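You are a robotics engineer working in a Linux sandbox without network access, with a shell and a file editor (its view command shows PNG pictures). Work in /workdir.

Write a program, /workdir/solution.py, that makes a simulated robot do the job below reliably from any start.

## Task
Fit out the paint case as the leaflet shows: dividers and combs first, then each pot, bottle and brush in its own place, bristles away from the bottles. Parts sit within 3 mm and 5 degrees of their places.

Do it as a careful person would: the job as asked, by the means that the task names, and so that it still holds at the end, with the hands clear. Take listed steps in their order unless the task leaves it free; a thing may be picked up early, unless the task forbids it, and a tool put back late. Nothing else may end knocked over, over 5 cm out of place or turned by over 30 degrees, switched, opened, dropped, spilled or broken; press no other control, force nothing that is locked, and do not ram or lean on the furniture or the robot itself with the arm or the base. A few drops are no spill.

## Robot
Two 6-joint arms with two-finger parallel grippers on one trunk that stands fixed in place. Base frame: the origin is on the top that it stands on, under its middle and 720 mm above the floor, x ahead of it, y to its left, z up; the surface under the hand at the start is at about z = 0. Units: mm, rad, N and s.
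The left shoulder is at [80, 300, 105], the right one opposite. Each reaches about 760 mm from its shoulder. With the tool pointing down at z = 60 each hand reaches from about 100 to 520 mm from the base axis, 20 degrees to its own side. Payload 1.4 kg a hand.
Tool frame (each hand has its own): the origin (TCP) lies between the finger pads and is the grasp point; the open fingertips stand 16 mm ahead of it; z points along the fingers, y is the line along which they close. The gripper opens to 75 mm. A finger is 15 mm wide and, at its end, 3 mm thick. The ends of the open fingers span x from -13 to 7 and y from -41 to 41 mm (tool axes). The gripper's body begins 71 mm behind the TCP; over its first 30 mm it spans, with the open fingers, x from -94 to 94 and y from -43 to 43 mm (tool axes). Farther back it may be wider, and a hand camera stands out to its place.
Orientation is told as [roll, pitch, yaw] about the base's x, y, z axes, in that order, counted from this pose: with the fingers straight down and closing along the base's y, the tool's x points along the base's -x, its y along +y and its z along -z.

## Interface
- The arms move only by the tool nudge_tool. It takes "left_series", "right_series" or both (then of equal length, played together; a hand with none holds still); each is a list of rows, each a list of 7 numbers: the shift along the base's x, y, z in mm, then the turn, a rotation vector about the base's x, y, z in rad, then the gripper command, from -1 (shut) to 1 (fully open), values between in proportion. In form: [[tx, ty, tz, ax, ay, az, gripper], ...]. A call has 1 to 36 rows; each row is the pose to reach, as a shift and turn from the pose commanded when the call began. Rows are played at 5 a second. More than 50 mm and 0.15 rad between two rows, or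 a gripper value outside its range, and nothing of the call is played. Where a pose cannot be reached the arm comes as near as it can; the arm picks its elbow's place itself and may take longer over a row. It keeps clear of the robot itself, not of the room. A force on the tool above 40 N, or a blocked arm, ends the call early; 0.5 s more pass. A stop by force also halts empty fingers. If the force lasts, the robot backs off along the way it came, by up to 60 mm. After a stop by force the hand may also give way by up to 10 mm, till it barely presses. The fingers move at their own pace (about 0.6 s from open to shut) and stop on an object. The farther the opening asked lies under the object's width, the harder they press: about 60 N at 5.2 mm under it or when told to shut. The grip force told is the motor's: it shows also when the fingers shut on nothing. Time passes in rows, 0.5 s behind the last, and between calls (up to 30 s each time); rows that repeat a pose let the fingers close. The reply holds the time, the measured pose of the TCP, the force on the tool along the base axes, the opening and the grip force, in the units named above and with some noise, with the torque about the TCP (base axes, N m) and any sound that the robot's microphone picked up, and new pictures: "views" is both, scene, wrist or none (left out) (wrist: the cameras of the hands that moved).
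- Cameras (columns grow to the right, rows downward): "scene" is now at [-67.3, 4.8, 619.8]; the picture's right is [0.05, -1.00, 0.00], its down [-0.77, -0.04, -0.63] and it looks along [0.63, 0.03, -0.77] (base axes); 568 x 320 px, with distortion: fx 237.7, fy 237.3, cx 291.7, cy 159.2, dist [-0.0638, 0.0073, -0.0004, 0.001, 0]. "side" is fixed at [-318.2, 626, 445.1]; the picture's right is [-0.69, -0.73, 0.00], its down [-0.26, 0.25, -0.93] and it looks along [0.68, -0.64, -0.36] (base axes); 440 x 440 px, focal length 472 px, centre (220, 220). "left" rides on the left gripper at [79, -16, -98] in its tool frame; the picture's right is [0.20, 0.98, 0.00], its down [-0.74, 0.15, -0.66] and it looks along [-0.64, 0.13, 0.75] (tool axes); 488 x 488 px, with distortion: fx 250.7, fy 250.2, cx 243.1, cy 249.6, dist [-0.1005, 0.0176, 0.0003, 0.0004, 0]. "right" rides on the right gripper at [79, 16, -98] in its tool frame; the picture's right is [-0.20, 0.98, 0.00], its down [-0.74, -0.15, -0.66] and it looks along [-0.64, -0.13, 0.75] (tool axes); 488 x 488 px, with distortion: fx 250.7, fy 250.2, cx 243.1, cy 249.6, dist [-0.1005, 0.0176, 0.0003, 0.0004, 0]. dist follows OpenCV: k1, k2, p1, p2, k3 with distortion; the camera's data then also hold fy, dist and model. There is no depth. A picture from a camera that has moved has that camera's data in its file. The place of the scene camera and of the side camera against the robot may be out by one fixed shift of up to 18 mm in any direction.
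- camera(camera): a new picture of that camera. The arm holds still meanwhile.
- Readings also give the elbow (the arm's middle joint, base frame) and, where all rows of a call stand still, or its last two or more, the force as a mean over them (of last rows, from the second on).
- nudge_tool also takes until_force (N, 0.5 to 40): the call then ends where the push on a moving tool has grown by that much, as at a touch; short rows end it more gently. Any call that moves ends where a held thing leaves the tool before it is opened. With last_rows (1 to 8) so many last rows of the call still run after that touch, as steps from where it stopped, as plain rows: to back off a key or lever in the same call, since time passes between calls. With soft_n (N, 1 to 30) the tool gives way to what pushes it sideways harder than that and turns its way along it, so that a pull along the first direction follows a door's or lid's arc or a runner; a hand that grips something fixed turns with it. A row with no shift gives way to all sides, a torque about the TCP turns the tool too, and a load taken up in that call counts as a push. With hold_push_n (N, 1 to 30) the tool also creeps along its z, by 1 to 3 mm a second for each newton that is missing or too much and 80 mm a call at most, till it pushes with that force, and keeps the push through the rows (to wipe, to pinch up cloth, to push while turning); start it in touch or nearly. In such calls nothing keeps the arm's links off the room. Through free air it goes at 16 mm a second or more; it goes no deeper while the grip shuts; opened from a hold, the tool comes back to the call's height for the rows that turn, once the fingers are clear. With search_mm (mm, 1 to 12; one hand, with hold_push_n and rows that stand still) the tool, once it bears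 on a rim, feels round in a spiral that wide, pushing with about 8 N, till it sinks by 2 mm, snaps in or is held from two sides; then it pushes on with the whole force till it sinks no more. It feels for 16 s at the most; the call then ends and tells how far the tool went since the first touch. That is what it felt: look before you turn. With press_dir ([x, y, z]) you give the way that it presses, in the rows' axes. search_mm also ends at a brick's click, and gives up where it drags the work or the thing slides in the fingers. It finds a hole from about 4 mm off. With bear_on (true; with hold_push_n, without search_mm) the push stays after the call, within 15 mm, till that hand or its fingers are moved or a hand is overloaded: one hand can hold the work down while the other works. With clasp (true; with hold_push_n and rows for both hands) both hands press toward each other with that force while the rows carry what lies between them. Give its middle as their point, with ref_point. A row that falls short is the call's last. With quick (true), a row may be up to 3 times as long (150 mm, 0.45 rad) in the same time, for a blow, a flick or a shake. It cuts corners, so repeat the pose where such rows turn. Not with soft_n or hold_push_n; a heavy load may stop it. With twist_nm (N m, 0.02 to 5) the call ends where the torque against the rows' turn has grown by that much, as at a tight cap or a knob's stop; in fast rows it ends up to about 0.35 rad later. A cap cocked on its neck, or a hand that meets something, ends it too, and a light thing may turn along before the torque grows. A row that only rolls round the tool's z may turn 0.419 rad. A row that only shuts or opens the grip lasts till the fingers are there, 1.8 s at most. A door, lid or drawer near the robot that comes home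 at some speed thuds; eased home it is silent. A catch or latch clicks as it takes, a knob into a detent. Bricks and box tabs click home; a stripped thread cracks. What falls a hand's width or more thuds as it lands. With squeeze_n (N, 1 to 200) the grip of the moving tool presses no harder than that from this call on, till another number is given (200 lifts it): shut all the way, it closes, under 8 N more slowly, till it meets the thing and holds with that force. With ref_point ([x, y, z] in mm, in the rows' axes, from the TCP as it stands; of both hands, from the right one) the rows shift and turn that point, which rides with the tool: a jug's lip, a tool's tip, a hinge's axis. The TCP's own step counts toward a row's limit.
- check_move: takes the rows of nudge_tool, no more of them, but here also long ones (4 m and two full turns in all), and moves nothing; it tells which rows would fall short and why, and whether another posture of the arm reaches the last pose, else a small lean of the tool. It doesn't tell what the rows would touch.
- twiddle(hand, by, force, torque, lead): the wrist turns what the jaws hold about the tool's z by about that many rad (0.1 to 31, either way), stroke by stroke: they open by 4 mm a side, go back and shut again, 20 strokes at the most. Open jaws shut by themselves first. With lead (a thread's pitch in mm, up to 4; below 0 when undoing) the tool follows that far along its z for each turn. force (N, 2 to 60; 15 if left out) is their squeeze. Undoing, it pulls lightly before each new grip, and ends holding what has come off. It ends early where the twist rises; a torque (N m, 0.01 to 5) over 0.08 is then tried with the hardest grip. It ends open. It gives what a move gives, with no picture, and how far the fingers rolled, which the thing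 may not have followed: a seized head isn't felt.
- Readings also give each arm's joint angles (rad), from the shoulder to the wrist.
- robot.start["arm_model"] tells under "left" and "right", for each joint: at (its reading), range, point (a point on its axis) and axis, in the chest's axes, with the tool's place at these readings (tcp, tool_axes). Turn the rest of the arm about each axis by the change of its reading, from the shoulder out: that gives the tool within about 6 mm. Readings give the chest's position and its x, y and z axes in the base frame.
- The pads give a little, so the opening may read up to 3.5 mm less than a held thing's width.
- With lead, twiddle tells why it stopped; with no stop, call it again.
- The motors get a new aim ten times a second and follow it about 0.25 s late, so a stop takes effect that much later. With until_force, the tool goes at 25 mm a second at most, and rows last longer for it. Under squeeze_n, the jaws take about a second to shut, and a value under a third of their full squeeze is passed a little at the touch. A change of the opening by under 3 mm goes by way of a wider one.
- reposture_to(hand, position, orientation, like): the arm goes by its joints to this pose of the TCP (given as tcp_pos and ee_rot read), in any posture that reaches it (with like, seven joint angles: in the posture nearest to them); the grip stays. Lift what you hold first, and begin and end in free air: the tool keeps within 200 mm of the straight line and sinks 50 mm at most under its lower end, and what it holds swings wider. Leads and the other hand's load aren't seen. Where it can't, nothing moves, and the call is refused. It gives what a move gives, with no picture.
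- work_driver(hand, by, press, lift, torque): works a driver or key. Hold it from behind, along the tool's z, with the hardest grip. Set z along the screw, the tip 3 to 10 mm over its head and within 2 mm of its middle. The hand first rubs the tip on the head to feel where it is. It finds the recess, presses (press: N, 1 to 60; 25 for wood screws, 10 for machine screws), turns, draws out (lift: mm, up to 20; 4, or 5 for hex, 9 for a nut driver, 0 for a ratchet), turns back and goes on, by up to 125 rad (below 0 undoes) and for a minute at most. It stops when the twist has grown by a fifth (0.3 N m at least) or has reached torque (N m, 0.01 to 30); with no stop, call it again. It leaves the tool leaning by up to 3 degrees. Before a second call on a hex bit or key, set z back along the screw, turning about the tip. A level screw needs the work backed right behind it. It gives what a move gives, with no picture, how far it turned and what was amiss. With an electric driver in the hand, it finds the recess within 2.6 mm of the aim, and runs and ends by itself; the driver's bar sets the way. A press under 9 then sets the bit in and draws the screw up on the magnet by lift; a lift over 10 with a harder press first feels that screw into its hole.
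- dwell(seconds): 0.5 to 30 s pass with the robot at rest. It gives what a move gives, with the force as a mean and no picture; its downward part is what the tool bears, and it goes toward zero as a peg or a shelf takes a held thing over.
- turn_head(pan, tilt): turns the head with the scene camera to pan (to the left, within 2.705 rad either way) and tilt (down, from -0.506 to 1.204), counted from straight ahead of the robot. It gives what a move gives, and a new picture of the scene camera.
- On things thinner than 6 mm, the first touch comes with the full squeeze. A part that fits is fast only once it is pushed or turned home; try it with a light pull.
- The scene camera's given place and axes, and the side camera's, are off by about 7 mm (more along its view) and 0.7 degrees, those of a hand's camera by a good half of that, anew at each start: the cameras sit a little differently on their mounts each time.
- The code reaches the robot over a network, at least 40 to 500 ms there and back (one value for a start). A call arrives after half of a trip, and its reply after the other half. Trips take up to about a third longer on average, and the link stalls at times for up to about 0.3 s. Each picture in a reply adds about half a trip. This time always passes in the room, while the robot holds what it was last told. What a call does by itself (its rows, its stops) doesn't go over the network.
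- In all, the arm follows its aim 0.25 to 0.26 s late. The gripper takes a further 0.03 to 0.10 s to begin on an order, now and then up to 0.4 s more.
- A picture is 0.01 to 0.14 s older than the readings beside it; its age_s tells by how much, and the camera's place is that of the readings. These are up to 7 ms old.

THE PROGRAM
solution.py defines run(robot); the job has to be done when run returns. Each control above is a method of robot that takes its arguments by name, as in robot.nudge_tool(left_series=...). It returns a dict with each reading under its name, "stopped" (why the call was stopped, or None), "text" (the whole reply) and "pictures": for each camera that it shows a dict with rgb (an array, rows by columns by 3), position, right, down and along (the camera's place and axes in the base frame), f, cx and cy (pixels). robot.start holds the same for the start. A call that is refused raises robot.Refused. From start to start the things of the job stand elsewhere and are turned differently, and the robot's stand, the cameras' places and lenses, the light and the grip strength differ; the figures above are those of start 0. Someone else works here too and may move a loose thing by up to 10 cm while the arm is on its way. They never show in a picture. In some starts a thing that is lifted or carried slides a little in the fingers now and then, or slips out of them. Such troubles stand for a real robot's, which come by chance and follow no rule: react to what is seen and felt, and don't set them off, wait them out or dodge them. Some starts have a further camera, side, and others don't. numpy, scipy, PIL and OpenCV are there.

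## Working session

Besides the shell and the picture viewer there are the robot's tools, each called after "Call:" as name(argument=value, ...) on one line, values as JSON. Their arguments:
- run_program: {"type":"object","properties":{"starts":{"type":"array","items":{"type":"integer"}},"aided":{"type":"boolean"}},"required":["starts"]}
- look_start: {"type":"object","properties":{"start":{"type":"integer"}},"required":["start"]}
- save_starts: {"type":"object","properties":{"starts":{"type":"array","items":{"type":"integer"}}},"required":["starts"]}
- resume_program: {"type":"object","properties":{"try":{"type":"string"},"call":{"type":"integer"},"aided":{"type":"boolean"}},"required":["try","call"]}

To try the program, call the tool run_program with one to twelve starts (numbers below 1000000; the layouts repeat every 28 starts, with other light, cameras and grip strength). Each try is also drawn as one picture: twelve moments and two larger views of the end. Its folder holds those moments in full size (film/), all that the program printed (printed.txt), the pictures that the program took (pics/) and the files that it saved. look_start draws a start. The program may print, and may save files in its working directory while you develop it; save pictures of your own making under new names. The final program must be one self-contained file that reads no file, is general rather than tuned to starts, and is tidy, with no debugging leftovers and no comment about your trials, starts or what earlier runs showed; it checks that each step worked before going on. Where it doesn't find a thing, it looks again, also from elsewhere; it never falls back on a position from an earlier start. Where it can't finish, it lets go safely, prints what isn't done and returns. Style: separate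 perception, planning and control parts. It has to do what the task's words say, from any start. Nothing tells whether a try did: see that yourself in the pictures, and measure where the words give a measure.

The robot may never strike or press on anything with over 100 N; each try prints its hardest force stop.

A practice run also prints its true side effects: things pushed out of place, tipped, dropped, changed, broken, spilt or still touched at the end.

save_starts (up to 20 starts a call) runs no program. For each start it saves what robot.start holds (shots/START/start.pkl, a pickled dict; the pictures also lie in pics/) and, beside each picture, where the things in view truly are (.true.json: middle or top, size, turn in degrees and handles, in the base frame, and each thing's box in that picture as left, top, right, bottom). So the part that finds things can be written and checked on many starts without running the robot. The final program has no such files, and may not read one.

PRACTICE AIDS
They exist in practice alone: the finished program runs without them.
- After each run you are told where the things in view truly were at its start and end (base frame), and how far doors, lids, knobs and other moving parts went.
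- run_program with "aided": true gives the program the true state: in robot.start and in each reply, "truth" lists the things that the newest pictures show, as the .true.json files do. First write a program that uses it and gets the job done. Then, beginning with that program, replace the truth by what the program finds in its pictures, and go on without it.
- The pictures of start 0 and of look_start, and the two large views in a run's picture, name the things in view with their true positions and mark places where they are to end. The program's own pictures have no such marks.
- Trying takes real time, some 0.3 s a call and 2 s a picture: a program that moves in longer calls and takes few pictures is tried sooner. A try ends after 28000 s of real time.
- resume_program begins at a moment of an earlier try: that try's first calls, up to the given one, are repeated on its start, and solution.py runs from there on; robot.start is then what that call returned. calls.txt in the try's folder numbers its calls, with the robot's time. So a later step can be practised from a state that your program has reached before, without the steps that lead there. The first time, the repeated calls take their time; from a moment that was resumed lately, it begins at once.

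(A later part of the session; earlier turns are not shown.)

Call:
run_program(starts=[88,89,90,91,104,105,106,107,108,109,110,111])

```text
start 88: the program ran to its end; ended at 1412 s after 962 calls; force stops 0; side effects: none; picture: runs/046_start88/film.png
truly, at the start (base frame, mm): wooden paint case middle [324.0, 229.0, 22.0], turned -86.0 degrees; long divider middle [153.0, 149.0, 20.0], turned -90.0 degrees; short divider middle [368.0, 599.0, 20.0], turned -79.0 degrees; short divider middle [375.0, 564.0, 20.0], turned -79.0 degrees; short divider middle [381.0, 529.0, 20.0], turned -79.0 degrees; short divider middle [388.0, 493.0, 20.0], turned -79.0 degrees; short divider middle [395.0, 458.0, 20.0], turned -79.0 degrees; brush comb middle [183.0, 308.0, 15.0], turned 3.0 degrees; brush comb middle [108.0, 30.0, 15.0], turned 24.0 degrees; red paint pot middle [259.0, -59.0, 28.0], turned -151.0 degrees; orange paint pot middle [336.0, -65.0, 28.0], turned -106.0 degrees; yellow paint pot middle [348.0, 18.0, 28.0], turned -165.0 degrees; green paint pot middle [419.0, -179.0, 28.0], turned -118.0 degrees; blue paint pot middle [42.0, -164.0, 28.0], turned 115.0 degrees; purple paint pot middle [109.0, -130.0, 28.0], turned -35.0 degrees; oil bottle middle [12.0, 147.0, 37.0], turned 37.0 degrees
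truly, at the end (base frame, mm): wooden paint case middle [324.0, 229.0, 22.0], turned -86.0 degrees; long divider middle [361.0, 231.0, 27.0], turned -86.0 degrees; short divider middle [374.0, 323.0, 27.0], turned -86.0 degrees; short divider middle [377.0, 277.0, 27.0], turned -86.0 degrees; short divider middle [380.0, 233.0, 27.0], turned -86.0 degrees; short divider middle [383.0, 188.0, 27.0], turned -86.0 degrees; short divider middle [386.0, 143.0, 27.0], turned -86.0 degrees; brush comb middle [287.0, 286.0, 20.0], turned -86.0 degrees; brush comb middle [293.0, 192.0, 20.0], turned 94.0 degrees; red paint pot middle [379.0, 345.0, 40.0], turned -117.0 degrees; orange paint pot middle [382.0, 302.0, 40.0], turned -87.0 degrees; yellow paint pot middle [387.0, 255.0, 40.0], turned -175.0 degrees; green paint pot middle [389.0, 212.0, 40.0], turned -129.0 degrees; blue paint pot middle [390.0, 166.0, 40.0], turned 74.0 degrees; purple paint pot middle [394.0, 122.0, 40.0], turned 14.0 degrees; oil bottle middle [273.0, 115.0, 49.0], turned -49.0 degrees
The paint case is fitted out.

start 89: the program ran to its end; ended at 1052 s after 594 calls; force stops 0; side effects: none; picture: runs/046_start89/film.png
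truly, at the start (base frame, mm): wooden paint case middle [367.0, 319.0, 22.0], turned -91.0 degrees; long divider middle [183.0, 232.0, 20.0], turned -81.0 degrees; short divider middle [394.0, 672.0, 20.0], turned -79.0 degrees; short divider middle [401.0, 637.0, 20.0], turned -79.0 degrees; short divider middle [408.0, 601.0, 20.0], turned -79.0 degrees; short divider middle [416.0, 566.0, 20.0], turned -79.0 degrees; short divider middle [423.0, 531.0, 20.0], turned -79.0 degrees; brush comb middle [238.0, 361.0, 15.0], turned 4.0 degrees; brush comb middle [117.0, 46.0, 15.0], turned 69.0 degrees; red paint pot middle [77.0, 136.0, 28.0], turned -36.0 degrees; orange paint pot middle [385.0, -59.0, 28.0], turned 88.0 degrees; yellow paint pot middle [320.0, -31.0, 28.0], turned -26.0 degrees; green paint pot middle [570.0, 39.0, 28.0], turned 44.0 degrees; blue paint pot middle [256.0, -68.0, 28.0], turned 7.0 degrees; purple paint pot middle [254.0, 135.0, 28.0], turned -99.0 degrees; oil bottle middle [132.0, -118.0, 37.0], turned 177.0 degrees
truly, at the end (base frame, mm): wooden paint case middle [367.0, 319.0, 22.0], turned -91.0 degrees; long divider middle [404.0, 318.0, 27.0], turned -91.0 degrees; short divider middle [424.0, 408.0, 27.0], turned -90.0 degrees; short divider middle [423.0, 363.0, 27.0], turned -90.0 degrees; short divider middle [423.0, 318.0, 27.0], turned -90.0 degrees; short divider middle [422.0, 273.0, 27.0], turned -91.0 degrees; short divider middle [421.0, 228.0, 27.0], turned -91.0 degrees; brush comb middle [334.0, 379.0, 20.0], turned -91.0 degrees; brush comb middle [333.0, 284.0, 20.0], turned 89.0 degrees; red paint pot middle [429.0, 431.0, 40.0], turned -23.0 degrees; orange paint pot middle [428.0, 386.0, 40.0],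 turned 88.0 degrees; yellow paint pot middle [428.0, 341.0, 40.0], turned -27.0 degrees; green paint pot middle [429.0, 297.0, 40.0], turned 118.0 degrees; blue paint pot middle [428.0, 251.0, 40.0], turned 126.0 degrees; purple paint pot middle [428.0, 206.0, 40.0], turned 5.0 degrees; oil bottle middle [308.0, 208.0, 49.0], turned -139.0 degrees
Try 1: the long divider doesn't go in.
The paint case is fitted out.

start 90: the program ran to its end; ended at 1068 s after 641 calls; force stops 0; side effects: none; picture: runs/046_start90/film.png
truly, at the start (base frame, mm): wooden paint case middle [382.0, 91.0, 22.0], turned -91.0 degrees; long divider middle [150.0, 135.0, 20.0], turned -85.0 degrees; short divider middle [424.0, 489.0, 20.0], turned -83.0 degrees; short divider middle [428.0, 453.0, 20.0], turned -83.0 degrees; short divider middle [432.0, 417.0, 20.0], turned -83.0 degrees; short divider middle [436.0, 382.0, 20.0], turned -83.0 degrees; short divider middle [441.0, 346.0, 20.0], turned -83.0 degrees; brush comb middle [217.0, 188.0, 15.0], turned -24.0 degrees; brush comb middle [241.0, 33.0, 15.0], turned 23.0 degrees; red paint pot middle [122.0, -60.0, 28.0], turned -171.0 degrees; orange paint pot middle [203.0, -93.0, 28.0], turned -67.0 degrees; yellow paint pot middle [36.0, -130.0, 28.0], turned -141.0 degrees; green paint pot middle [391.0, -297.0, 28.0], turned 132.0 degrees; blue paint pot middle [185.0, -155.0, 28.0], turned 15.0 degrees; purple paint pot middle [524.0, -175.0, 28.0], turned -44.0 degrees; oil bottle middle [278.0, -307.0, 37.0], turned 51.0 degrees
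truly, at the end (base frame, mm): wooden paint case middle [382.0, 91.0, 22.0], turned -91.0 degrees; long divider middle [419.0, 90.0, 27.0], turned -91.0 degrees; short divider middle [440.0, 180.0, 27.0], turned -91.0 degrees; short divider middle [438.0, 135.0, 27.0], turned -91.0 degrees; short divider middle [437.0, 89.0, 27.0], turned -92.0 degrees; short divider middle [436.0, 45.0, 27.0], turned -91.0 degrees; short divider middle [435.0, -1.0, 27.0], turned -91.0 degrees; brush comb middle [350.0, 152.0, 20.0], turned 89.0 degrees; brush comb middle [348.0, 56.0, 20.0], turned 89.0 degrees; red paint pot middle [448.0, 205.0, 40.0], turned -82.0 degrees; orange paint pot middle [446.0, 157.0, 40.0], turned -39.0 degrees; yellow paint pot middle [445.0, 110.0, 40.0], turned -68.0 degrees; green paint pot middle [443.0, 67.0, 40.0], turned -154.0 degrees; blue paint pot middle [442.0, 23.0, 40.0], turned 58.0 degrees; purple paint pot middle [442.0, -23.0, 40.0], turned 0.0 degrees; oil bottle middle [321.0, -18.0, 49.0], turned 125.0 degrees
Try 1: the yellow pot isn't in its place.
Try 1: the blue pot isn't in its place.
Try 1: the red brush isn't in its place.
The paint case is fitted out.

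start 91: the program ran to its end; ended at 1088 s after 566 calls; force stops 0; side effects: none; picture: runs/046_start91/film.png
truly, at the start (base frame, mm): wooden paint case middle [371.0, 200.0, 22.0], turned -90.0 degrees; long divider middle [177.0, 152.0, 20.0], turned -89.0 degrees; short divider middle [414.0, 522.0, 20.0], turned -89.0 degrees; short divider middle [414.0, 486.0, 20.0], turned -89.0 degrees; short divider middle [415.0, 450.0, 20.0], turned -89.0 degrees; short divider middle [415.0, 414.0, 20.0], turned -89.0 degrees; short divider middle [415.0, 378.0, 20.0], turned -89.0 degrees; brush comb middle [236.0, 166.0, 15.0], turned -10.0 degrees; brush comb middle [80.0, 135.0, 15.0], turned -36.0 degrees; red paint pot middle [234.0, -158.0, 28.0], turned 169.0 degrees; orange paint pot middle [147.0, -62.0, 28.0], turned -104.0 degrees; yellow paint pot middle [224.0, -88.0, 28.0], turned -19.0 degrees; green paint pot middle [229.0, -24.0, 28.0], turned -170.0 degrees; blue paint pot middle [479.0, -37.0, 28.0], turned 92.0 degrees; purple paint pot middle [364.0, -17.0, 28.0], turned 78.0 degrees; oil bottle middle [370.0, -114.0, 37.0], turned 120.0 degrees
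truly, at the end (base frame, mm): wooden paint case middle [371.0, 200.0, 22.0], turned -90.0 degrees; long divider middle [408.0, 200.0, 27.0], turned -90.0 degrees; short divider middle [427.0, 290.0, 27.0], turned -90.0 degrees; short divider middle [427.0, 245.0, 27.0], turned -90.0 degrees; short divider middle [427.0, 200.0, 27.0], turned -90.0 degrees; short divider middle [427.0, 155.0, 27.0], turned -90.0 degrees; short divider middle [427.0, 110.0, 27.0], turned -90.0 degrees; brush comb middle [338.0, 165.0, 20.0], turned 90.0 degrees; brush comb middle [339.0, 260.0, 20.0], turned 90.0 degrees; red paint pot middle [432.0, 315.0, 40.0], turned -161.0 degrees; orange paint pot middle [432.0, 269.0, 40.0], turned -74.0 degrees; yellow paint pot middle [433.0, 223.0, 40.0], turned -18.0 degrees; green paint pot middle [434.0, 178.0, 40.0], turned 176.0 degrees; blue paint pot middle [432.0, 132.0, 40.0], turned 137.0 degrees; purple paint pot middle [432.0, 86.0, 40.0], turned 94.0 degrees; oil bottle middle [313.0, 90.0, 49.0], turned 135.0 degrees
The paint case is fitted out.

start 104: the program ran to its end; ended at 1449 s after 704 calls; force stops 0; side effects: none; picture: runs/046_start104/film.png
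truly, at the start (base frame, mm): wooden paint case middle [387.0, 120.0, 22.0], turned -91.0 degrees; long divider middle [183.0, 118.0, 20.0], turned -88.0 degrees; short divider middle [398.0, 464.0, 20.0], turned -80.0 degrees; short divider middle [405.0, 428.0, 20.0], turned -80.0 degrees; short divider middle [411.0, 393.0, 20.0], turned -80.0 degrees; short divider middle [418.0, 358.0, 20.0], turned -80.0 degrees; short divider middle [424.0, 322.0, 20.0], turned -80.0 degrees; brush comb middle [254.0, 139.0, 15.0], turned 169.0 degrees; brush comb middle [252.0, -88.0, 15.0], turned -151.0 degrees; red paint pot middle [131.0, -135.0, 28.0], turned -2.0 degrees; orange paint pot middle [313.0, -206.0, 28.0], turned 107.0 degrees; yellow paint pot middle [337.0, -133.0, 28.0], turned -86.0 degrees; green paint pot middle [407.0, -167.0, 28.0], turned 25.0 degrees; blue paint pot middle [116.0, -60.0, 28.0], turned 111.0 degrees; purple paint pot middle [123.0, 92.0, 28.0], turned -114.0 degrees; oil bottle middle [149.0, -275.0, 37.0], turned -171.0 degrees
truly, at the end (base frame, mm): wooden paint case middle [387.0, 120.0, 22.0], turned -91.0 degrees; long divider middle [424.0, 120.0, 27.0], turned -91.0 degrees; short divider middle [444.0, 210.0, 27.0], turned -90.0 degrees; short divider middle [444.0, 165.0, 27.0], turned -90.0 degrees; short divider middle [443.0, 120.0, 27.0], turned -90.0 degrees; short divider middle [442.0, 75.0, 27.0], turned -91.0 degrees; short divider middle [442.0, 30.0, 27.0], turned -91.0 degrees; brush comb middle [354.0, 86.0, 20.0], turned -91.0 degrees; brush comb middle [355.0, 181.0, 20.0], turned -90.0 degrees; red paint pot middle [450.0, 233.0, 40.0], turned 56.0 degrees; orange paint pot middle [450.0, 185.0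, 40.0], turned 122.0 degrees; yellow paint pot middle [450.0, 143.0, 40.0], turned -87.0 degrees; green paint pot middle [451.0, 98.0, 40.0], turned 25.0 degrees; blue paint pot middle [449.0, 54.0, 40.0], turned 51.0 degrees; purple paint pot middle [450.0, 5.0, 40.0], turned -176.0 degrees; oil bottle middle [328.0, 9.0, 49.0], turned 24.0 degrees
Try 1: the orange pot isn't in its place.
Try 1: the green pot isn't in its place.
Try 1: the blue pot isn't in its place.
The paint case is fitted out.

start 105: the program ran to its end; ended at 1056 s after 688 calls; force stops 0; side effects: none; picture: runs/046_start105/film.png
truly, at the start (base frame, mm): wooden paint case middle [372.0, 222.0, 22.0], turned -90.0 degrees; long divider middle [190.0, 184.0, 20.0], turned -89.0 degrees; short divider middle [448.0, 581.0, 20.0], turned -84.0 degrees; short divider middle [452.0, 545.0, 20.0], turned -84.0 degrees; short divider middle [456.0, 510.0, 20.0], turned -84.0 degrees; short divider middle [460.0, 474.0, 20.0], turned -84.0 degrees; short divider middle [464.0, 438.0, 20.0], turned -84.0 degrees; brush comb middle [239.0, 245.0, 15.0], turned 174.0 degrees; brush comb middle [86.0, 129.0, 15.0], turned -19.0 degrees; red paint pot middle [361.0, -126.0, 28.0], turned -33.0 degrees; orange paint pot middle [317.0, 19.0, 28.0], turned 21.0 degrees; yellow paint pot middle [91.0, -140.0, 28.0], turned -85.0 degrees; green paint pot middle [102.0, -35.0, 28.0], turned 94.0 degrees; blue paint pot middle [385.0, -38.0, 28.0], turned 38.0 degrees; purple paint pot middle [265.0, -51.0, 28.0], turned -3.0 degrees; oil bottle middle [237.0, 89.0, 37.0], turned 43.0 degrees
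truly, at the end (base frame, mm): wooden paint case middle [372.0, 222.0, 22.0], turned -90.0 degrees; long divider middle [409.0, 222.0, 27.0], turned -90.0 degrees; short divider middle [428.0, 312.0, 27.0], turned -90.0 degrees; short divider middle [428.0, 267.0, 27.0], turned -90.0 degrees; short divider middle [427.0, 222.0, 27.0], turned -90.0 degrees; short divider middle [428.0, 177.0, 27.0], turned -90.0 degrees; short divider middle [428.0, 132.0, 27.0], turned -90.0 degrees; brush comb middle [339.0, 282.0, 20.0], turned -90.0 degrees; brush comb middle [86.0, 129.0, 15.0], turned -19.0 degrees; red paint pot middle [361.0, -126.0, 28.0], turned -33.0 degrees; orange paint pot middle [317.0, 19.0, 28.0], turned 21.0 degrees; yellow paint pot middle [91.0, -140.0, 28.0], turned -85.0 degrees; green paint pot middle [102.0, -35.0, 28.0], turned 94.0 degrees; blue paint pot middle [385.0, -38.0, 28.0], turned 38.0 degrees; purple paint pot middle [265.0, -51.0, 28.0], turned -3.0 degrees; oil bottle middle [237.0, 89.0, 37.0], turned 43.0 degrees
Try 1: the left arm was stopped: stopped in row 1 (left hand): the held thing left the tool; the commanded pose is now the measured one.
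The long divider slipped out of the fingers.
Try 1: the comb 1 is out of reach.
Try 2: the comb 1 is out of reach.
Try 1: the comb 2 is out of reach.
Try 2: the comb 2 is out of reach.
Try 1: the comb 1 is out of reach.
Try 2: the comb 1 is out of reach.
Try 1: the comb 2 is out of reach.
Try 2: the comb 2 is out of reach.
Try 1: the comb 1 is out of reach.
Try 2: the comb 1 wasn't gripped.
Try 1: the comb 2 is out of reach.
Try 2: the comb 2 is out of reach.
Not done: comb 2, red pot, orange pot, yellow pot, green pot, blue pot, purple pot, brown bottle, oil bottle, black brush, blue brush, green brush, red brush.

start 106: the program ran to its end; ended at 3626 s after 1890 calls; force stops 0; side effects: none; picture: runs/046_start106/film.png
truly, at the start (base frame, mm): wooden paint case middle [385.0, 155.0, 22.0], turned -91.0 degrees; long divider middle [194.0, 120.0, 20.0], turned -94.0 degrees; short divider middle [400.0, 519.0, 20.0], turned -78.0 degrees; short divider middle [408.0, 484.0, 20.0], turned -78.0 degrees; short divider middle [416.0, 449.0, 20.0], turned -78.0 degrees; short divider middle [423.0, 414.0, 20.0], turned -78.0 degrees; short divider middle [431.0, 379.0, 20.0], turned -78.0 degrees; brush comb middle [331.0, 378.0, 15.0], turned 5.0 degrees; brush comb middle [157.0, -88.0, 15.0], turned -100.0 degrees; red paint pot middle [247.0, -118.0, 28.0], turned -68.0 degrees; orange paint pot middle [337.0, -219.0, 28.0], turned -42.0 degrees; yellow paint pot middle [60.0, 113.0, 28.0], turned -48.0 degrees; green paint pot middle [571.0, -173.0, 28.0], turned -95.0 degrees; blue paint pot middle [506.0, -133.0, 28.0], turned -46.0 degrees; purple paint pot middle [372.0, -110.0, 28.0], turned -151.0 degrees; oil bottle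 middle [143.0, -18.0, 37.0], turned -152.0 degrees
truly, at the end (base frame, mm): wooden paint case middle [384.0, 158.0, 22.0], turned -90.0 degrees; long divider middle [420.0, 158.0, 27.0], turned -90.0 degrees; short divider middle [439.0, 247.0, 27.0], turned -91.0 degrees; short divider middle [439.0, 203.0, 27.0], turned -90.0 degrees; short divider middle [439.0, 158.0, 27.0], turned -90.0 degrees; short divider middle [439.0, 113.0, 27.0], turned -90.0 degrees; short divider middle [472.0, 148.0, 64.0], turned -84.0 degrees; brush comb middle [351.0, 218.0, 20.0], turned -90.0 degrees; brush comb middle [351.0, 123.0, 20.0], turned -90.0 degrees; red paint pot middle [247.0, -118.0, 28.0], turned -68.0 degrees; orange paint pot middle [340.0, -221.0, 28.0], turned -40.0 degrees; yellow paint pot middle [60.0, 113.0, 28.0], turned -48.0 degrees; green paint pot middle [571.0, -173.0, 28.0], turned -95.0 degrees; blue paint pot middle [506.0, -133.0, 28.0], turned -46.0 degrees; purple paint pot middle [372.0, -110.0, 28.0], turned -151.0 degrees; oil bottle middle [143.0, -18.0, 37.0], turned -152.0 degrees
Try 1: the short divider 4 doesn't go in.
Try 2: the short divider 4 doesn't go in.
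Try 3: the short divider 4 can't be lined up with its place.
Try 4: the short divider 4 can't be lined up with its place.
Try 5: the short divider 4 can't be lined up with its place.
Try 6: the short divider 4 can't be lined up with its place.
Try 7: the short divider 4 can't be lined up with its place.
Try 1: the divider rack is nowhere to be seen.
Try 2: the divider rack is nowhere to be seen.
For now, the divider rack is nowhere to be seen.
Try 1: the short divider 4 doesn't go in.
Try 2: the short divider 4 doesn't go in.
Try 3: the short divider 4 can't be lined up with its place.
Try 4: the short divider 4 can't be lined up with its place.
Try 5: the short divider 4 can't be lined up with its place.
Try 6: the short divider 4 can't be lined up with its place.
Try 7: the short divider 4 doesn't go in.
Try 1: the short divider 5 wasn't gripped.
Try 2: the short divider 5 doesn't go in.
Try 1: the short divider 4 wasn't gripped.
Try 2: the short divider 4 is nowhere to be seen.
Try 3: the short divider 4 is nowhere to be seen.
Not done: short divider 4, red pot, orange pot, yellow pot, green pot, blue pot, purple pot, brown bottle, oil bottle, black brush, blue brush, green brush, red brush.

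start 107: the program ran to its end; ended at 1514 s after 860 calls; force stops 0; side effects: none; picture: runs/046_start107/film.png
truly, at the start (base frame, mm): wooden paint case middle [366.0, -103.0, 22.0], turned -91.0 degrees; long divider middle [155.0, -72.0, 20.0], turned -84.0 degrees; short divider middle [406.0, 306.0, 20.0], turned -79.0 degrees; short divider middle [413.0, 270.0, 20.0], turned -79.0 degrees; short divider middle [420.0, 235.0, 20.0], turned -79.0 degrees; short divider middle [427.0, 200.0, 20.0], turned -79.0 degrees; short divider middle [434.0, 164.0, 20.0], turned -79.0 degrees; brush comb middle [205.0, 2.0, 15.0], turned -5.0 degrees; brush comb middle [227.0, -135.0, 15.0], turned 15.0 degrees; red paint pot middle [354.0, -399.0, 28.0], turned -3.0 degrees; orange paint pot middle [154.0, -279.0, 28.0], turned -31.0 degrees; yellow paint pot middle [208.0, -473.0, 28.0], turned 100.0 degrees; green paint pot middle [304.0, -533.0, 28.0], turned -27.0 degrees; blue paint pot middle [429.0, -312.0, 28.0], turned -5.0 degrees; purple paint pot middle [65.0, -83.0, 28.0], turned 17.0 degrees; oil bottle middle [224.0, -371.0, 37.0], turned -174.0 degrees
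truly, at the end (base frame, mm): wooden paint case middle [366.0, -103.0, 22.0], turned -91.0 degrees; long divider middle [402.0, -104.0, 27.0], turned -91.0 degrees; short divider middle [424.0, -14.0, 27.0], turned -92.0 degrees; short divider middle [422.0, -60.0, 27.0], turned -92.0 degrees; short divider middle [421.0, -105.0, 27.0], turned -92.0 degrees; short divider middle [420.0, -150.0, 27.0], turned -91.0 degrees; short divider middle [419.0, -195.0, 27.0], turned -91.0 degrees; brush comb middle [332.0, -138.0, 20.0], turned -91.0 degrees; brush comb middle [335.0, -42.0, 20.0], turned -91.0 degrees; red paint pot middle [430.0, 8.0, 40.0], turned 41.0 degrees; orange paint pot middle [431.0, -37.0, 40.0], turned -77.0 degrees; yellow paint pot middle [428.0, -83.0, 40.0], turned -111.0 degrees; green paint pot middle [427.0, -126.0, 40.0], turned 77.0 degrees; blue paint pot middle [425.0, -172.0, 40.0], turned 54.0 degrees; purple paint pot middle [425.0, -218.0, 40.0], turned -59.0 degrees; oil bottle middle [305.0, -213.0, 49.0], turned -40.0 degrees
Try 1: the orange pot isn't in its place.
Try 1: the black brush isn't in its place.
Try 1: the purple pot isn't in its place.
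The paint case is fitted out.

start 108: the program ran to its end; ended at 1488 s after 1074 calls; force stops 0; side effects: none; picture: runs/046_start108/film.png
truly, at the start (base frame, mm): wooden paint case middle [316.0, 150.0, 22.0], turned -83.0 degrees; long divider middle [138.0, 150.0, 20.0], turned -90.0 degrees; short divider middle [349.0, 505.0, 20.0], turned -82.0 degrees; short divider middle [354.0, 469.0, 20.0], turned -82.0 degrees; short divider middle [359.0, 433.0, 20.0], turned -82.0 degrees; short divider middle [364.0, 398.0, 20.0], turned -82.0 degrees; short divider middle [370.0, 362.0, 20.0], turned -82.0 degrees; brush comb middle [177.0, 247.0, 15.0], turned -4.0 degrees; brush comb middle [32.0, 120.0, 15.0], turned -68.0 degrees; red paint pot middle [52.0, -150.0, 28.0], turned 51.0 degrees; orange paint pot middle [158.0, -165.0, 28.0], turned -147.0 degrees; yellow paint pot middle [173.0, -240.0, 28.0], turned -12.0 degrees; green paint pot middle [282.0, -184.0, 28.0], turned 109.0 degrees; blue paint pot middle [424.0, -212.0, 28.0], turned -158.0 degrees; purple paint pot middle [207.0, -61.0, 28.0], turned -136.0 degrees; oil bottle middle [342.0, -105.0, 37.0], turned -148.0 degrees
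truly, at the end (base frame, mm): wooden paint case middle [316.0, 150.0, 22.0], turned -83.0 degrees; long divider middle [353.0, 155.0, 27.0], turned -83.0 degrees; short divider middle [361.0, 247.0, 27.0], turned -84.0 degrees; short divider middle [366.0, 202.0, 27.0], turned -84.0 degrees; short divider middle [371.0, 157.0, 27.0], turned -83.0 degrees; short divider middle [377.0, 112.0, 27.0], turned -84.0 degrees; short divider middle [382.0, 68.0, 27.0], turned -84.0 degrees; brush comb middle [287.0, 112.0, 20.0], turned 97.0 degrees; brush comb middle [276.0, 206.0, 20.0], turned -83.0 degrees; red paint pot middle [365.0, 272.0, 40.0], turned 73.0 degrees; orange paint pot middle [371.0, 227.0, 40.0], turned -65.0 degrees; yellow paint pot middle [377.0, 181.0, 40.0], turned 39.0 degrees; green paint pot middle [382.0, 136.0, 40.0], turned 72.0 degrees; blue paint pot middle [386.0, 91.0, 40.0], turned -106.0 degrees; purple paint pot middle [391.0, 46.0, 40.0], turned -129.0 degrees; oil bottle middle [271.0, 34.0, 49.0], turned -126.0 degrees
Try 1: the comb 2 doesn't go in.
Try 1: the left arm was stopped: out of reach.
Try 1: the purple pot isn't in its place.
Try 1: the left arm was stopped: stopped in row 9 (left hand): the held thing left the tool; the commanded pose is now the measured one.
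The red brush slipped out of the fingers.
Try 2: the red brush is out of reach.
Try 3: the red brush is out of reach.
The paint case is fitted out.

start 109: the program ran to its end; ended at 1304 s after 776 calls; force stops 0; side effects: none; picture: runs/046_start109/film.png
truly, at the start (base frame, mm): wooden paint case middle [373.0, 5.0, 22.0], turned -86.0 degrees; long divider middle [184.0, 62.0, 20.0], turned -92.0 degrees; short divider middle [415.0, 379.0, 20.0], turned -74.0 degrees; short divider middle [425.0, 344.0, 20.0], turned -74.0 degrees; short divider middle [435.0, 310.0, 20.0], turned -74.0 degrees; short divider middle [445.0, 275.0, 20.0], turned -74.0 degrees; short divider middle [455.0, 241.0, 20.0], turned -74.0 degrees; brush comb middle [243.0, 54.0, 15.0], turned -5.0 degrees; brush comb middle [229.0, -80.0, 15.0], turned 20.0 degrees; red paint pot middle [520.0, -283.0, 28.0], turned 61.0 degrees; orange paint pot middle [184.0, -186.0, 28.0], turned -31.0 degrees; yellow paint pot middle [125.0, -93.0, 28.0], turned 175.0 degrees; green paint pot middle [391.0, -345.0, 28.0], turned 102.0 degrees; blue paint pot middle [118.0, -27.0, 28.0], turned -116.0 degrees; purple paint pot middle [312.0, -239.0, 28.0], turned -174.0 degrees; oil bottle middle [203.0, -321.0, 37.0], turned -88.0 degrees
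truly, at the end (base frame, mm): wooden paint case middle [373.0, 5.0, 22.0], turned -86.0 degrees; long divider middle [410.0, 7.0, 27.0], turned -86.0 degrees; short divider middle [423.0, 98.0, 27.0], turned -86.0 degrees; short divider middle [426.0, 53.0, 27.0], turned -86.0 degrees; short divider middle [429.0, 8.0, 27.0], turned -87.0 degrees; short divider middle [432.0, -36.0, 27.0], turned -86.0 degrees; short divider middle [435.0, -82.0, 27.0], turned -86.0 degrees; brush comb middle [337.0, 63.0, 20.0], turned 94.0 degrees; brush comb middle [343.0, -32.0, 20.0], turned -87.0 degrees; red paint pot middle [429.0, 121.0, 40.0], turned 94.0 degrees; orange paint pot middle [432.0, 77.0, 40.0], turned -27.0 degrees; yellow paint pot middle [434.0, 31.0, 40.0], turned -121.0 degrees; green paint pot middle [437.0, -14.0, 40.0], turned 166.0 degrees; blue paint pot middle [439.0, -58.0, 40.0], turned 144.0 degrees; purple paint pot middle [443.0, -103.0, 40.0], turned -124.0 degrees; oil bottle middle [322.0, -111.0, 49.0], turned 112.0 degrees
Try 1: the red pot isn't in its place.
Try 2: the red pot isn't in its place.
Try 1: the yellow pot isn't in its place.
Try 1: the brown bottle isn't in its place.
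Try 1: the red brush isn't in its place.
Try 1: the blue pot isn't in its place.
The paint case is fitted out.

start 110: the program ran to its end; ended at 1575 s after 1006 calls; force stops 0; side effects: none; picture: runs/046_start110/film.png
truly, at the start (base frame, mm): wooden paint case middle [344.0, 118.0, 22.0], turned -90.0 degrees; long divider middle [198.0, 140.0, 20.0], turned -104.0 degrees; short divider middle [483.0, 491.0, 20.0], turned -121.0 degrees; short divider middle [464.0, 460.0, 20.0], turned -121.0 degrees; short divider middle [446.0, 429.0, 20.0], turned -121.0 degrees; short divider middle [427.0, 398.0, 20.0], turned -121.0 degrees; short divider middle [408.0, 367.0, 20.0], turned -121.0 degrees; brush comb middle [96.0, 75.0, 15.0], turned -47.0 degrees; brush comb middle [117.0, -138.0, 15.0], turned 173.0 degrees; red paint pot middle [351.0, -258.0, 28.0], turned -95.0 degrees; orange paint pot middle [378.0, -148.0, 28.0], turned -2.0 degrees; yellow paint pot middle [572.0, -198.0, 28.0], turned 102.0 degrees; green paint pot middle [228.0, -315.0, 28.0], turned -116.0 degrees; blue paint pot middle [288.0, -215.0, 28.0], turned 172.0 degrees; purple paint pot middle [360.0, -319.0, 28.0], turned -6.0 degrees; oil bottle middle [136.0, -53.0, 37.0], turned 67.0 degrees
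truly, at the end (base frame, mm): wooden paint case middle [344.0, 117.0, 22.0], turned -90.0 degrees; long divider middle [381.0, 118.0, 27.0], turned -90.0 degrees; short divider middle [399.0, 208.0, 27.0], turned -90.0 degrees; short divider middle [399.0, 163.0, 27.0], turned -90.0 degrees; short divider middle [399.0, 118.0, 27.0], turned -90.0 degrees; short divider middle [399.0, 73.0, 27.0], turned -90.0 degrees; short divider middle [399.0, 28.0, 27.0], turned -90.0 degrees; brush comb middle [310.0, 82.0, 20.0], turned 90.0 degrees; brush comb middle [311.0, 178.0, 20.0], turned -90.0 degrees; red paint pot middle [407.0, 232.0, 40.0], turned -81.0 degrees; orange paint pot middle [405.0, 186.0, 40.0], turned -1.0 degrees; yellow paint pot middle [406.0, 139.0, 40.0], turned 85.0 degrees; green paint pot middle [407.0, 96.0, 40.0], turned 34.0 degrees; blue paint pot middle [407.0, 51.0, 40.0], turned -128.0 degrees; purple paint pot middle [406.0, 4.0, 40.0], turned 54.0 degrees; oil bottle middle [286.0, 6.0, 49.0], turned 7.0 degrees
Try 1: the left arm was stopped: stopped in row 1 (left hand): the held thing left the tool; the commanded pose is now the measured one.
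The comb 2 slipped out of the fingers.
Try 1: the orange pot isn't in its place.
Try 1: the right arm was stopped: stopped in row 9 (right hand): the held thing left the tool; the commanded pose is now the measured one.
The yellow pot slipped out of the fingers.
The paint case is fitted out.

start 111: the program ran to its end; ended at 1061 s after 609 calls; force stops 0; side effects: none; picture: runs/046_start111/film.png
truly, at the start (base frame, mm): wooden paint case middle [371.0, -100.0, 22.0], turned -90.0 degrees; long divider middle [191.0, -128.0, 20.0], turned -91.0 degrees; short divider middle [396.0, 263.0, 20.0], turned -74.0 degrees; short divider middle [406.0, 229.0, 20.0], turned -74.0 degrees; short divider middle [416.0, 194.0, 20.0], turned -74.0 degrees; short divider middle [426.0, 160.0, 20.0], turned -74.0 degrees; short divider middle [436.0, 125.0, 20.0], turned -74.0 degrees; brush comb middle [232.0, -54.0, 15.0], turned -1.0 degrees; brush comb middle [222.0, -319.0, 15.0], turned -179.0 degrees; red paint pot middle [226.0, -424.0, 28.0], turned 57.0 degrees; orange paint pot middle [315.0, -500.0, 28.0], turned 102.0 degrees; yellow paint pot middle [274.0, -289.0, 28.0], turned 149.0 degrees; green paint pot middle [126.0, -447.0, 28.0], turned -78.0 degrees; blue paint pot middle [317.0, -377.0, 28.0], turned 63.0 degrees; purple paint pot middle [462.0, -492.0, 28.0], turned -128.0 degrees; oil bottle middle [389.0, -447.0, 37.0], turned 19.0 degrees
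truly, at the end (base frame, mm): wooden paint case middle [371.0, -100.0, 22.0], turned -90.0 degrees; long divider middle [408.0, -100.0, 27.0], turned 90.0 degrees; short divider middle [427.0, -10.0, 27.0], turned -90.0 degrees; short divider middle [427.0, -55.0, 27.0], turned -90.0 degrees; short divider middle [427.0, -100.0, 27.0], turned -90.0 degrees; short divider middle [427.0, -145.0, 27.0], turned -90.0 degrees; short divider middle [427.0, -190.0, 27.0], turned -90.0 degrees; brush comb middle [338.0, -135.0, 20.0], turned -90.0 degrees; brush comb middle [339.0, -40.0, 20.0], turned -90.0 degrees; red paint pot middle [434.0, 14.0, 40.0], turned 161.0 degrees; orange paint pot middle [434.0, -34.0, 40.0], turned -153.0 degrees; yellow paint pot middle [435.0, -77.0, 40.0], turned -106.0 degrees; green paint pot middle [433.0, -122.0, 40.0], turned 87.0 degrees; blue paint pot middle [434.0, -167.0, 40.0], turned 139.0 degrees; purple paint pot middle [435.0, -214.0, 40.0], turned -39.0 degrees; oil bottle middle [313.0, -211.0, 49.0], turned 94.0 degrees
The paint case is fitted out.
```

View /workdir/runs/046_start105/film.png

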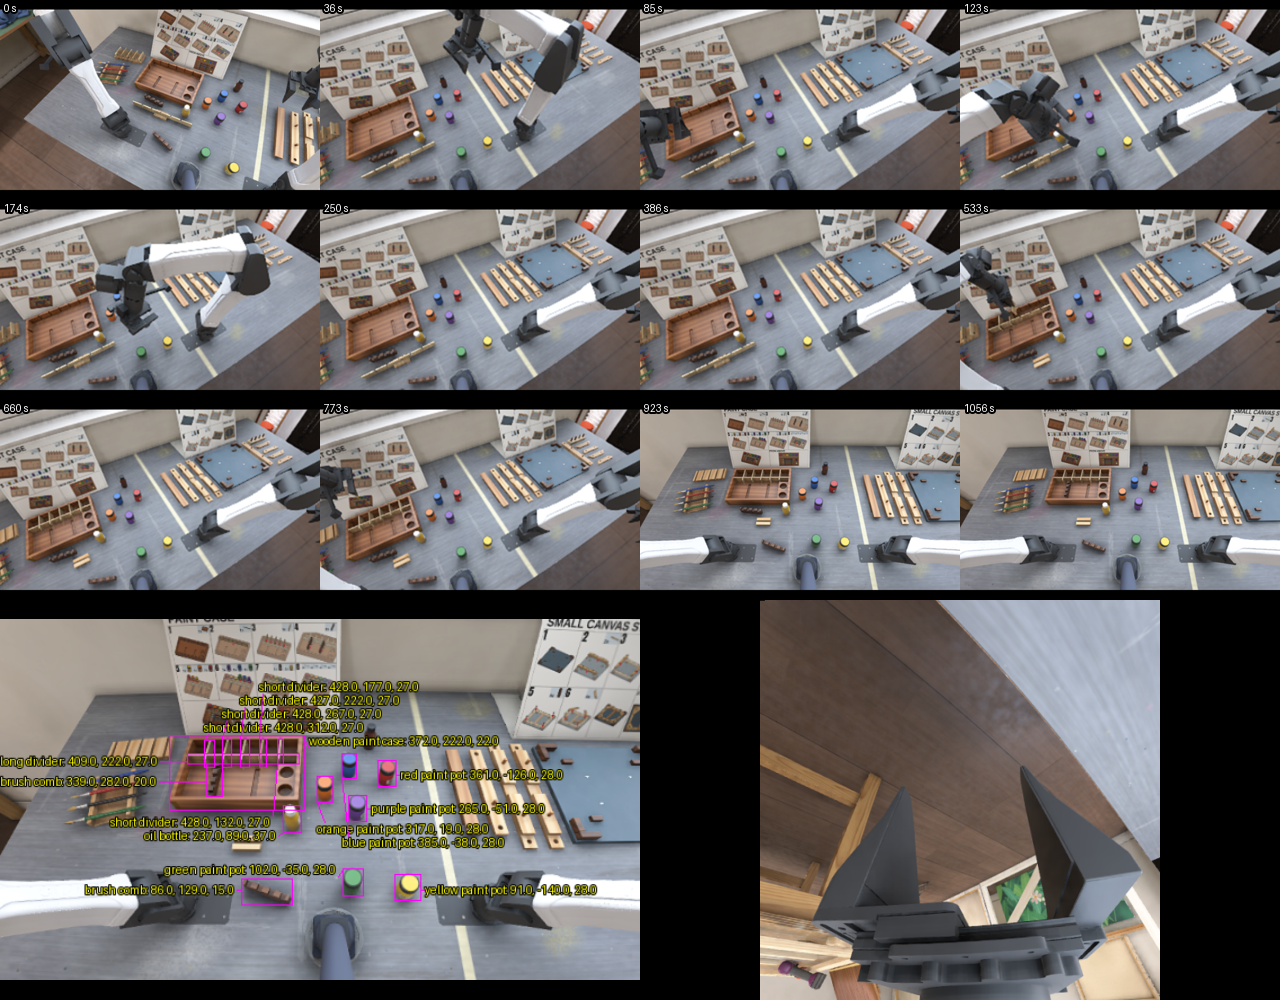

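View /workdir/runs/046_start106/film.png

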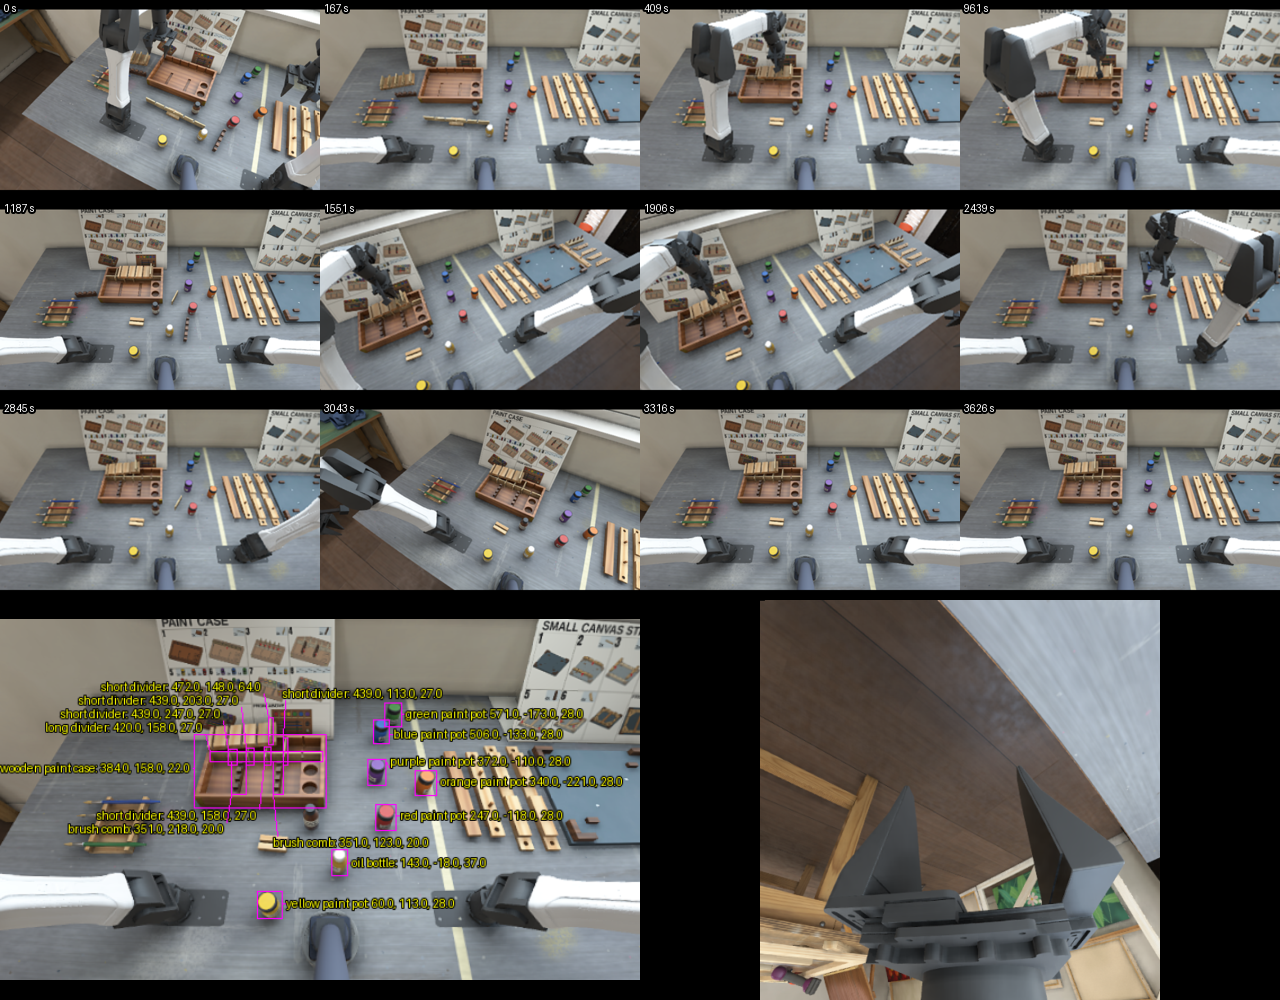

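```bash
cd /workdir; ls runs/046_start105; ls runs/046_start105/pics | grep png | wc -l; ls runs/046_start106/pics | grep png | wc -l; ls runs/046_start105/pics | head -20; cat runs/046_start105/pics/030*.json | head -c 900; echo; head -c 900 runs/046_start105/calls.txt; echo; awk '{print $1,$2,$3,$4}' runs/046_start105/calls.txt | sed -n 95,110p
```

```text
calls.txt
film
film.png
pics
printed.txt
solution.py
87
372
000_left.json
000_left.png
000_right.json
000_right.png
000_scene.json
000_scene.png
000_side.json
000_side.png
007_scene.json
007_scene.png
008_scene.json
008_scene.png
009_scene.json
009_scene.png
016_right.json
016_right.png
019_right.json
019_right.png
023_right.json
023_right.png

1 3.4 s nudge_tool
2 6.3 s nudge_tool
3 9.8 s nudge_tool
4 12.6 s nudge_tool
5 14.3 s turn_head
6 25.3 s turn_head
7 28.9 s turn_head
8 32.7 s nudge_tool
9 35.8 s nudge_tool
10 39.5 s nudge_tool
11 40.9 s dwell
12 41.3 s camera
13 43.4 s nudge_tool
14 44.8 s dwell
15 45.1 s camera
16 47.8 s nudge_tool
17 49.2 s dwell
18 49.6 s camera
19 53.1 s nudge_tool
20 54.5 s dwell
21 54.8 s camera
22 57.1 s nudge_tool
23 58.5 s dwell
24 58.9 s camera
25 62.1 s nudge_tool
26 63.4 s nudge_tool
27 64.8 s dwell
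28 65.2 s camera
29 73.6 s nudge_tool
30 79.1 s nudge_tool
31 82.1 s nudge_tool
32 84.9 s nudge_tool
33 86.0 s nudge_tool
34 87.4 s dwell
35 87.7 s camera
36 90.2 s nudge_tool
37 91.6 s dwell
38 91.9 s camera
39 94.0 s nudge_tool
40 95.4 s dwell
41 95.8 s camera
42 98.8 s nudge_tool
43 100.2 s dwell
44 100.6 s camera
45 103.5 s nudge_tool
46 104.9 s dwell
47 105.3 s camera
48 108.8 s nudge_tool

95 215.0 s nudge_tool
96 216.3 s dwell
97 216.7 s camera
98 222.3 s nudge_tool
99 225.4 s nudge_tool
100 227.0 s nudge_tool
101 231.2 s nudge_tool
102 233.4 s nudge_tool
103 234.8 s dwell
104 235.2 s camera
105 238.6 s nudge_tool
106 239.9 s dwell
107 240.3 s camera
108 243.6 s nudge_tool
109 245.0 s dwell
110 245.4 s cameracat: 'runs/046_start105/pics/030*.json': No such file or directory
```

```bash
cd /workdir && export OMP_NUM_THREADS=1 && cat runs/046_start105/pics/016_right.json; echo; grep -n "camera\|turn_head" runs/046_start106/calls.txt | awk '$2>280 && $2<430 {printf "%s %s; ", $1,$2}'; echo; grep  "camera\|turn_head" runs/046_start105/calls.txt | awk '{printf "%s %s; ", $1,$2}'; cat > dev/m2.py <<'EOF'
import sys,glob,cv2,numpy as np
run,a,b,out,cols,sz=sys.argv[1],int(sys.argv[2]),int(sys.argv[3]),sys.argv[4],int(sys.argv[5]),int(sys.argv[6])
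fs=sorted(glob.glob(f'runs/{run}/pics/*.png'),key=lambda f:int(f.split('/')[-1].split('_')[0]))
ims=[]
for f in fs:
    n=int(f.split('/')[-1].split('_')[0])
    if a<=n<=b:
        im=cv2.resize(cv2.imread(f),(sz,sz),interpolation=cv2.INTER_AREA); cv2.putText(im,f.split('/')[-1][:-4],(3,16),0,0.55,(0,255,255),2); ims.append(im)
while len(ims)%cols: ims.append(ims[0]*0)
cv2.imwrite(out,np.vstack([np.hstack(ims[i:i+cols]) for i in range(0,len(ims),cols)])); print(len(ims))
EOF
ls runs/046_start106/pics/*.png | sed 's/.*\///' | sort -n | sed -n 25,70p | tr '\n' ' '; echo; ls runs/046_start105/pics/*.png | sed 's/.*\///' | sort -n | tr '\n' ' '; python dev/m2.py 046_start106 110 215 v/a.png 4 360;  python dev/m2.py 046_start105 52 240 v/b.png 7 230
```

```text
{"position": [216.8, 76.4, 182.0], "right": [-0.6335, 0.7569, 0.1605], "down": [0.3544, 0.0995, 0.9298], "along": [0.6878, 0.6459, -0.3313], "f": 250.7, "cx": 243.1, "cy": 249.6, "fy": 250.2, "dist": [-0.1005, 0.0176, 0.0003, 0.0004, 0], "model": "radial", "age_s": 0.118}
153:153 284.9; 162:162 302.3; 165:165 306.5; 172:172 316.9; 181:181 334.6; 184:184 338.9; 191:191 349.7; 200:200 367.0; 203:203 371.2; 206:206 375.4; 209:209 379.7; 216:216 390.8; 
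5 14.3; 6 25.3; 7 28.9; 12 41.3; 15 45.1; 18 49.6; 21 54.8; 24 58.9; 28 65.2; 35 87.7; 38 91.9; 41 95.8; 44 100.6; 47 105.3; 51 111.6; 54 118.0; 57 122.6; 61 130.6; 66 140.6; 70 149.5; 78 169.9; 82 178.5; 90 198.6; 97 216.7; 104 235.2; 107 240.3; 110 245.4; 118 263.4; 126 282.4; 130 289.8; 133 294.8; 136 300.3; 139 306.3; 153 328.8; 274 393.4; 281 407.7; 285 415.7; 288 420.9; 291 425.4; 297 435.8; 301 442.7; 308 455.1; 318 478.1; 321 482.9; 328 495.2; 338 517.1; 341 522.2; 348 534.6; 359 559.6; 362 564.8; 369 577.1; 379 599.8; 382 604.9; 389 617.3; 398 636.9; 407 650.1; 437 683.8; 440 689.2; 467 718.6; 474 728.6; 477 733.6; 504 763.6; 511 773.5; 537 801.9; 540 806.9; 544 813.9; 552 826.2; 555 831.3; 558 836.7; 582 872.6; 596 895.7; 599 900.7; 602 904.8; 606 923.3; 609 932.1; 612 936.8; 616 945.1; 643 982.6; 651 997.6; 660 1015.8; 663 1020.6; 666 1025.9; 673 1035.9; 115_right.png 118_right.png 124_right.png 130_right.png 134_right.png 139_right.png 147_left.png 155_left.png 160_left.png 163_left.png 166_left.png 173_left.png 177_left.png 185_left.png 195_left.png 198_left.png 206_left.png 216_left.png 219_left.png 227_left.png 237_left.png 240_left.png 243_left.png 246_left.png 254_left.png 277_left.png 280_left.png 316_left.png 323_left.png 327_left.png 330_left.png 344_left.png 351_left.png 354_left.png 358_left.png 361_left.png 373_right.png 380_left.png 383_left.png 386_left.png 390_left.png 408_left.png 415_left.png 420_left.png 424_left.png 427_left.png 
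000_left.png 000_right.png 000_scene.png 000_side.png 007_scene.png 008_scene.png 009_scene.png 016_right.png 019_right.png 023_right.png 027_right.png 031_right.png 036_right.png 046_left.png 050_left.png 054_left.png 057_left.png 061_left.png 066_left.png 070_left.png 073_left.png 079_left.png 085_left.png 090_left.png 100_right.png 105_right.png 115_left.png 123_right.png 132_left.png 135_left.png 138_left.png 148_right.png 157_left.png 161_left.png 165_left.png 168_left.png 171_left.png 187_left.png 311_left.png 319_left.png 323_left.png 326_left.png 329_left.png 336_left.png 340_left.png 348_left.png 359_left.png 362_left.png 369_left.png 380_left.png 383_left.png 391_left.png 402_left.png 406_left.png 413_left.png 424_left.png 427_left.png 434_left.png 444_left.png 453_left.png 484_left.png 487_left.png 515_left.png 522_left.png 526_left.png 553_left.png 561_left.png 587_left.png 590_left.png 594_left.png 603_left.png 606_left.png 609_left.png 634_left.png 648_left.png 651_left.png 655_left.png 659_scene.png 662_left.png 665_left.png 669_left.png 697_left.png 705_left.png 714_left.png 717_left.png 721_left.png 728_left.png 20
28
```

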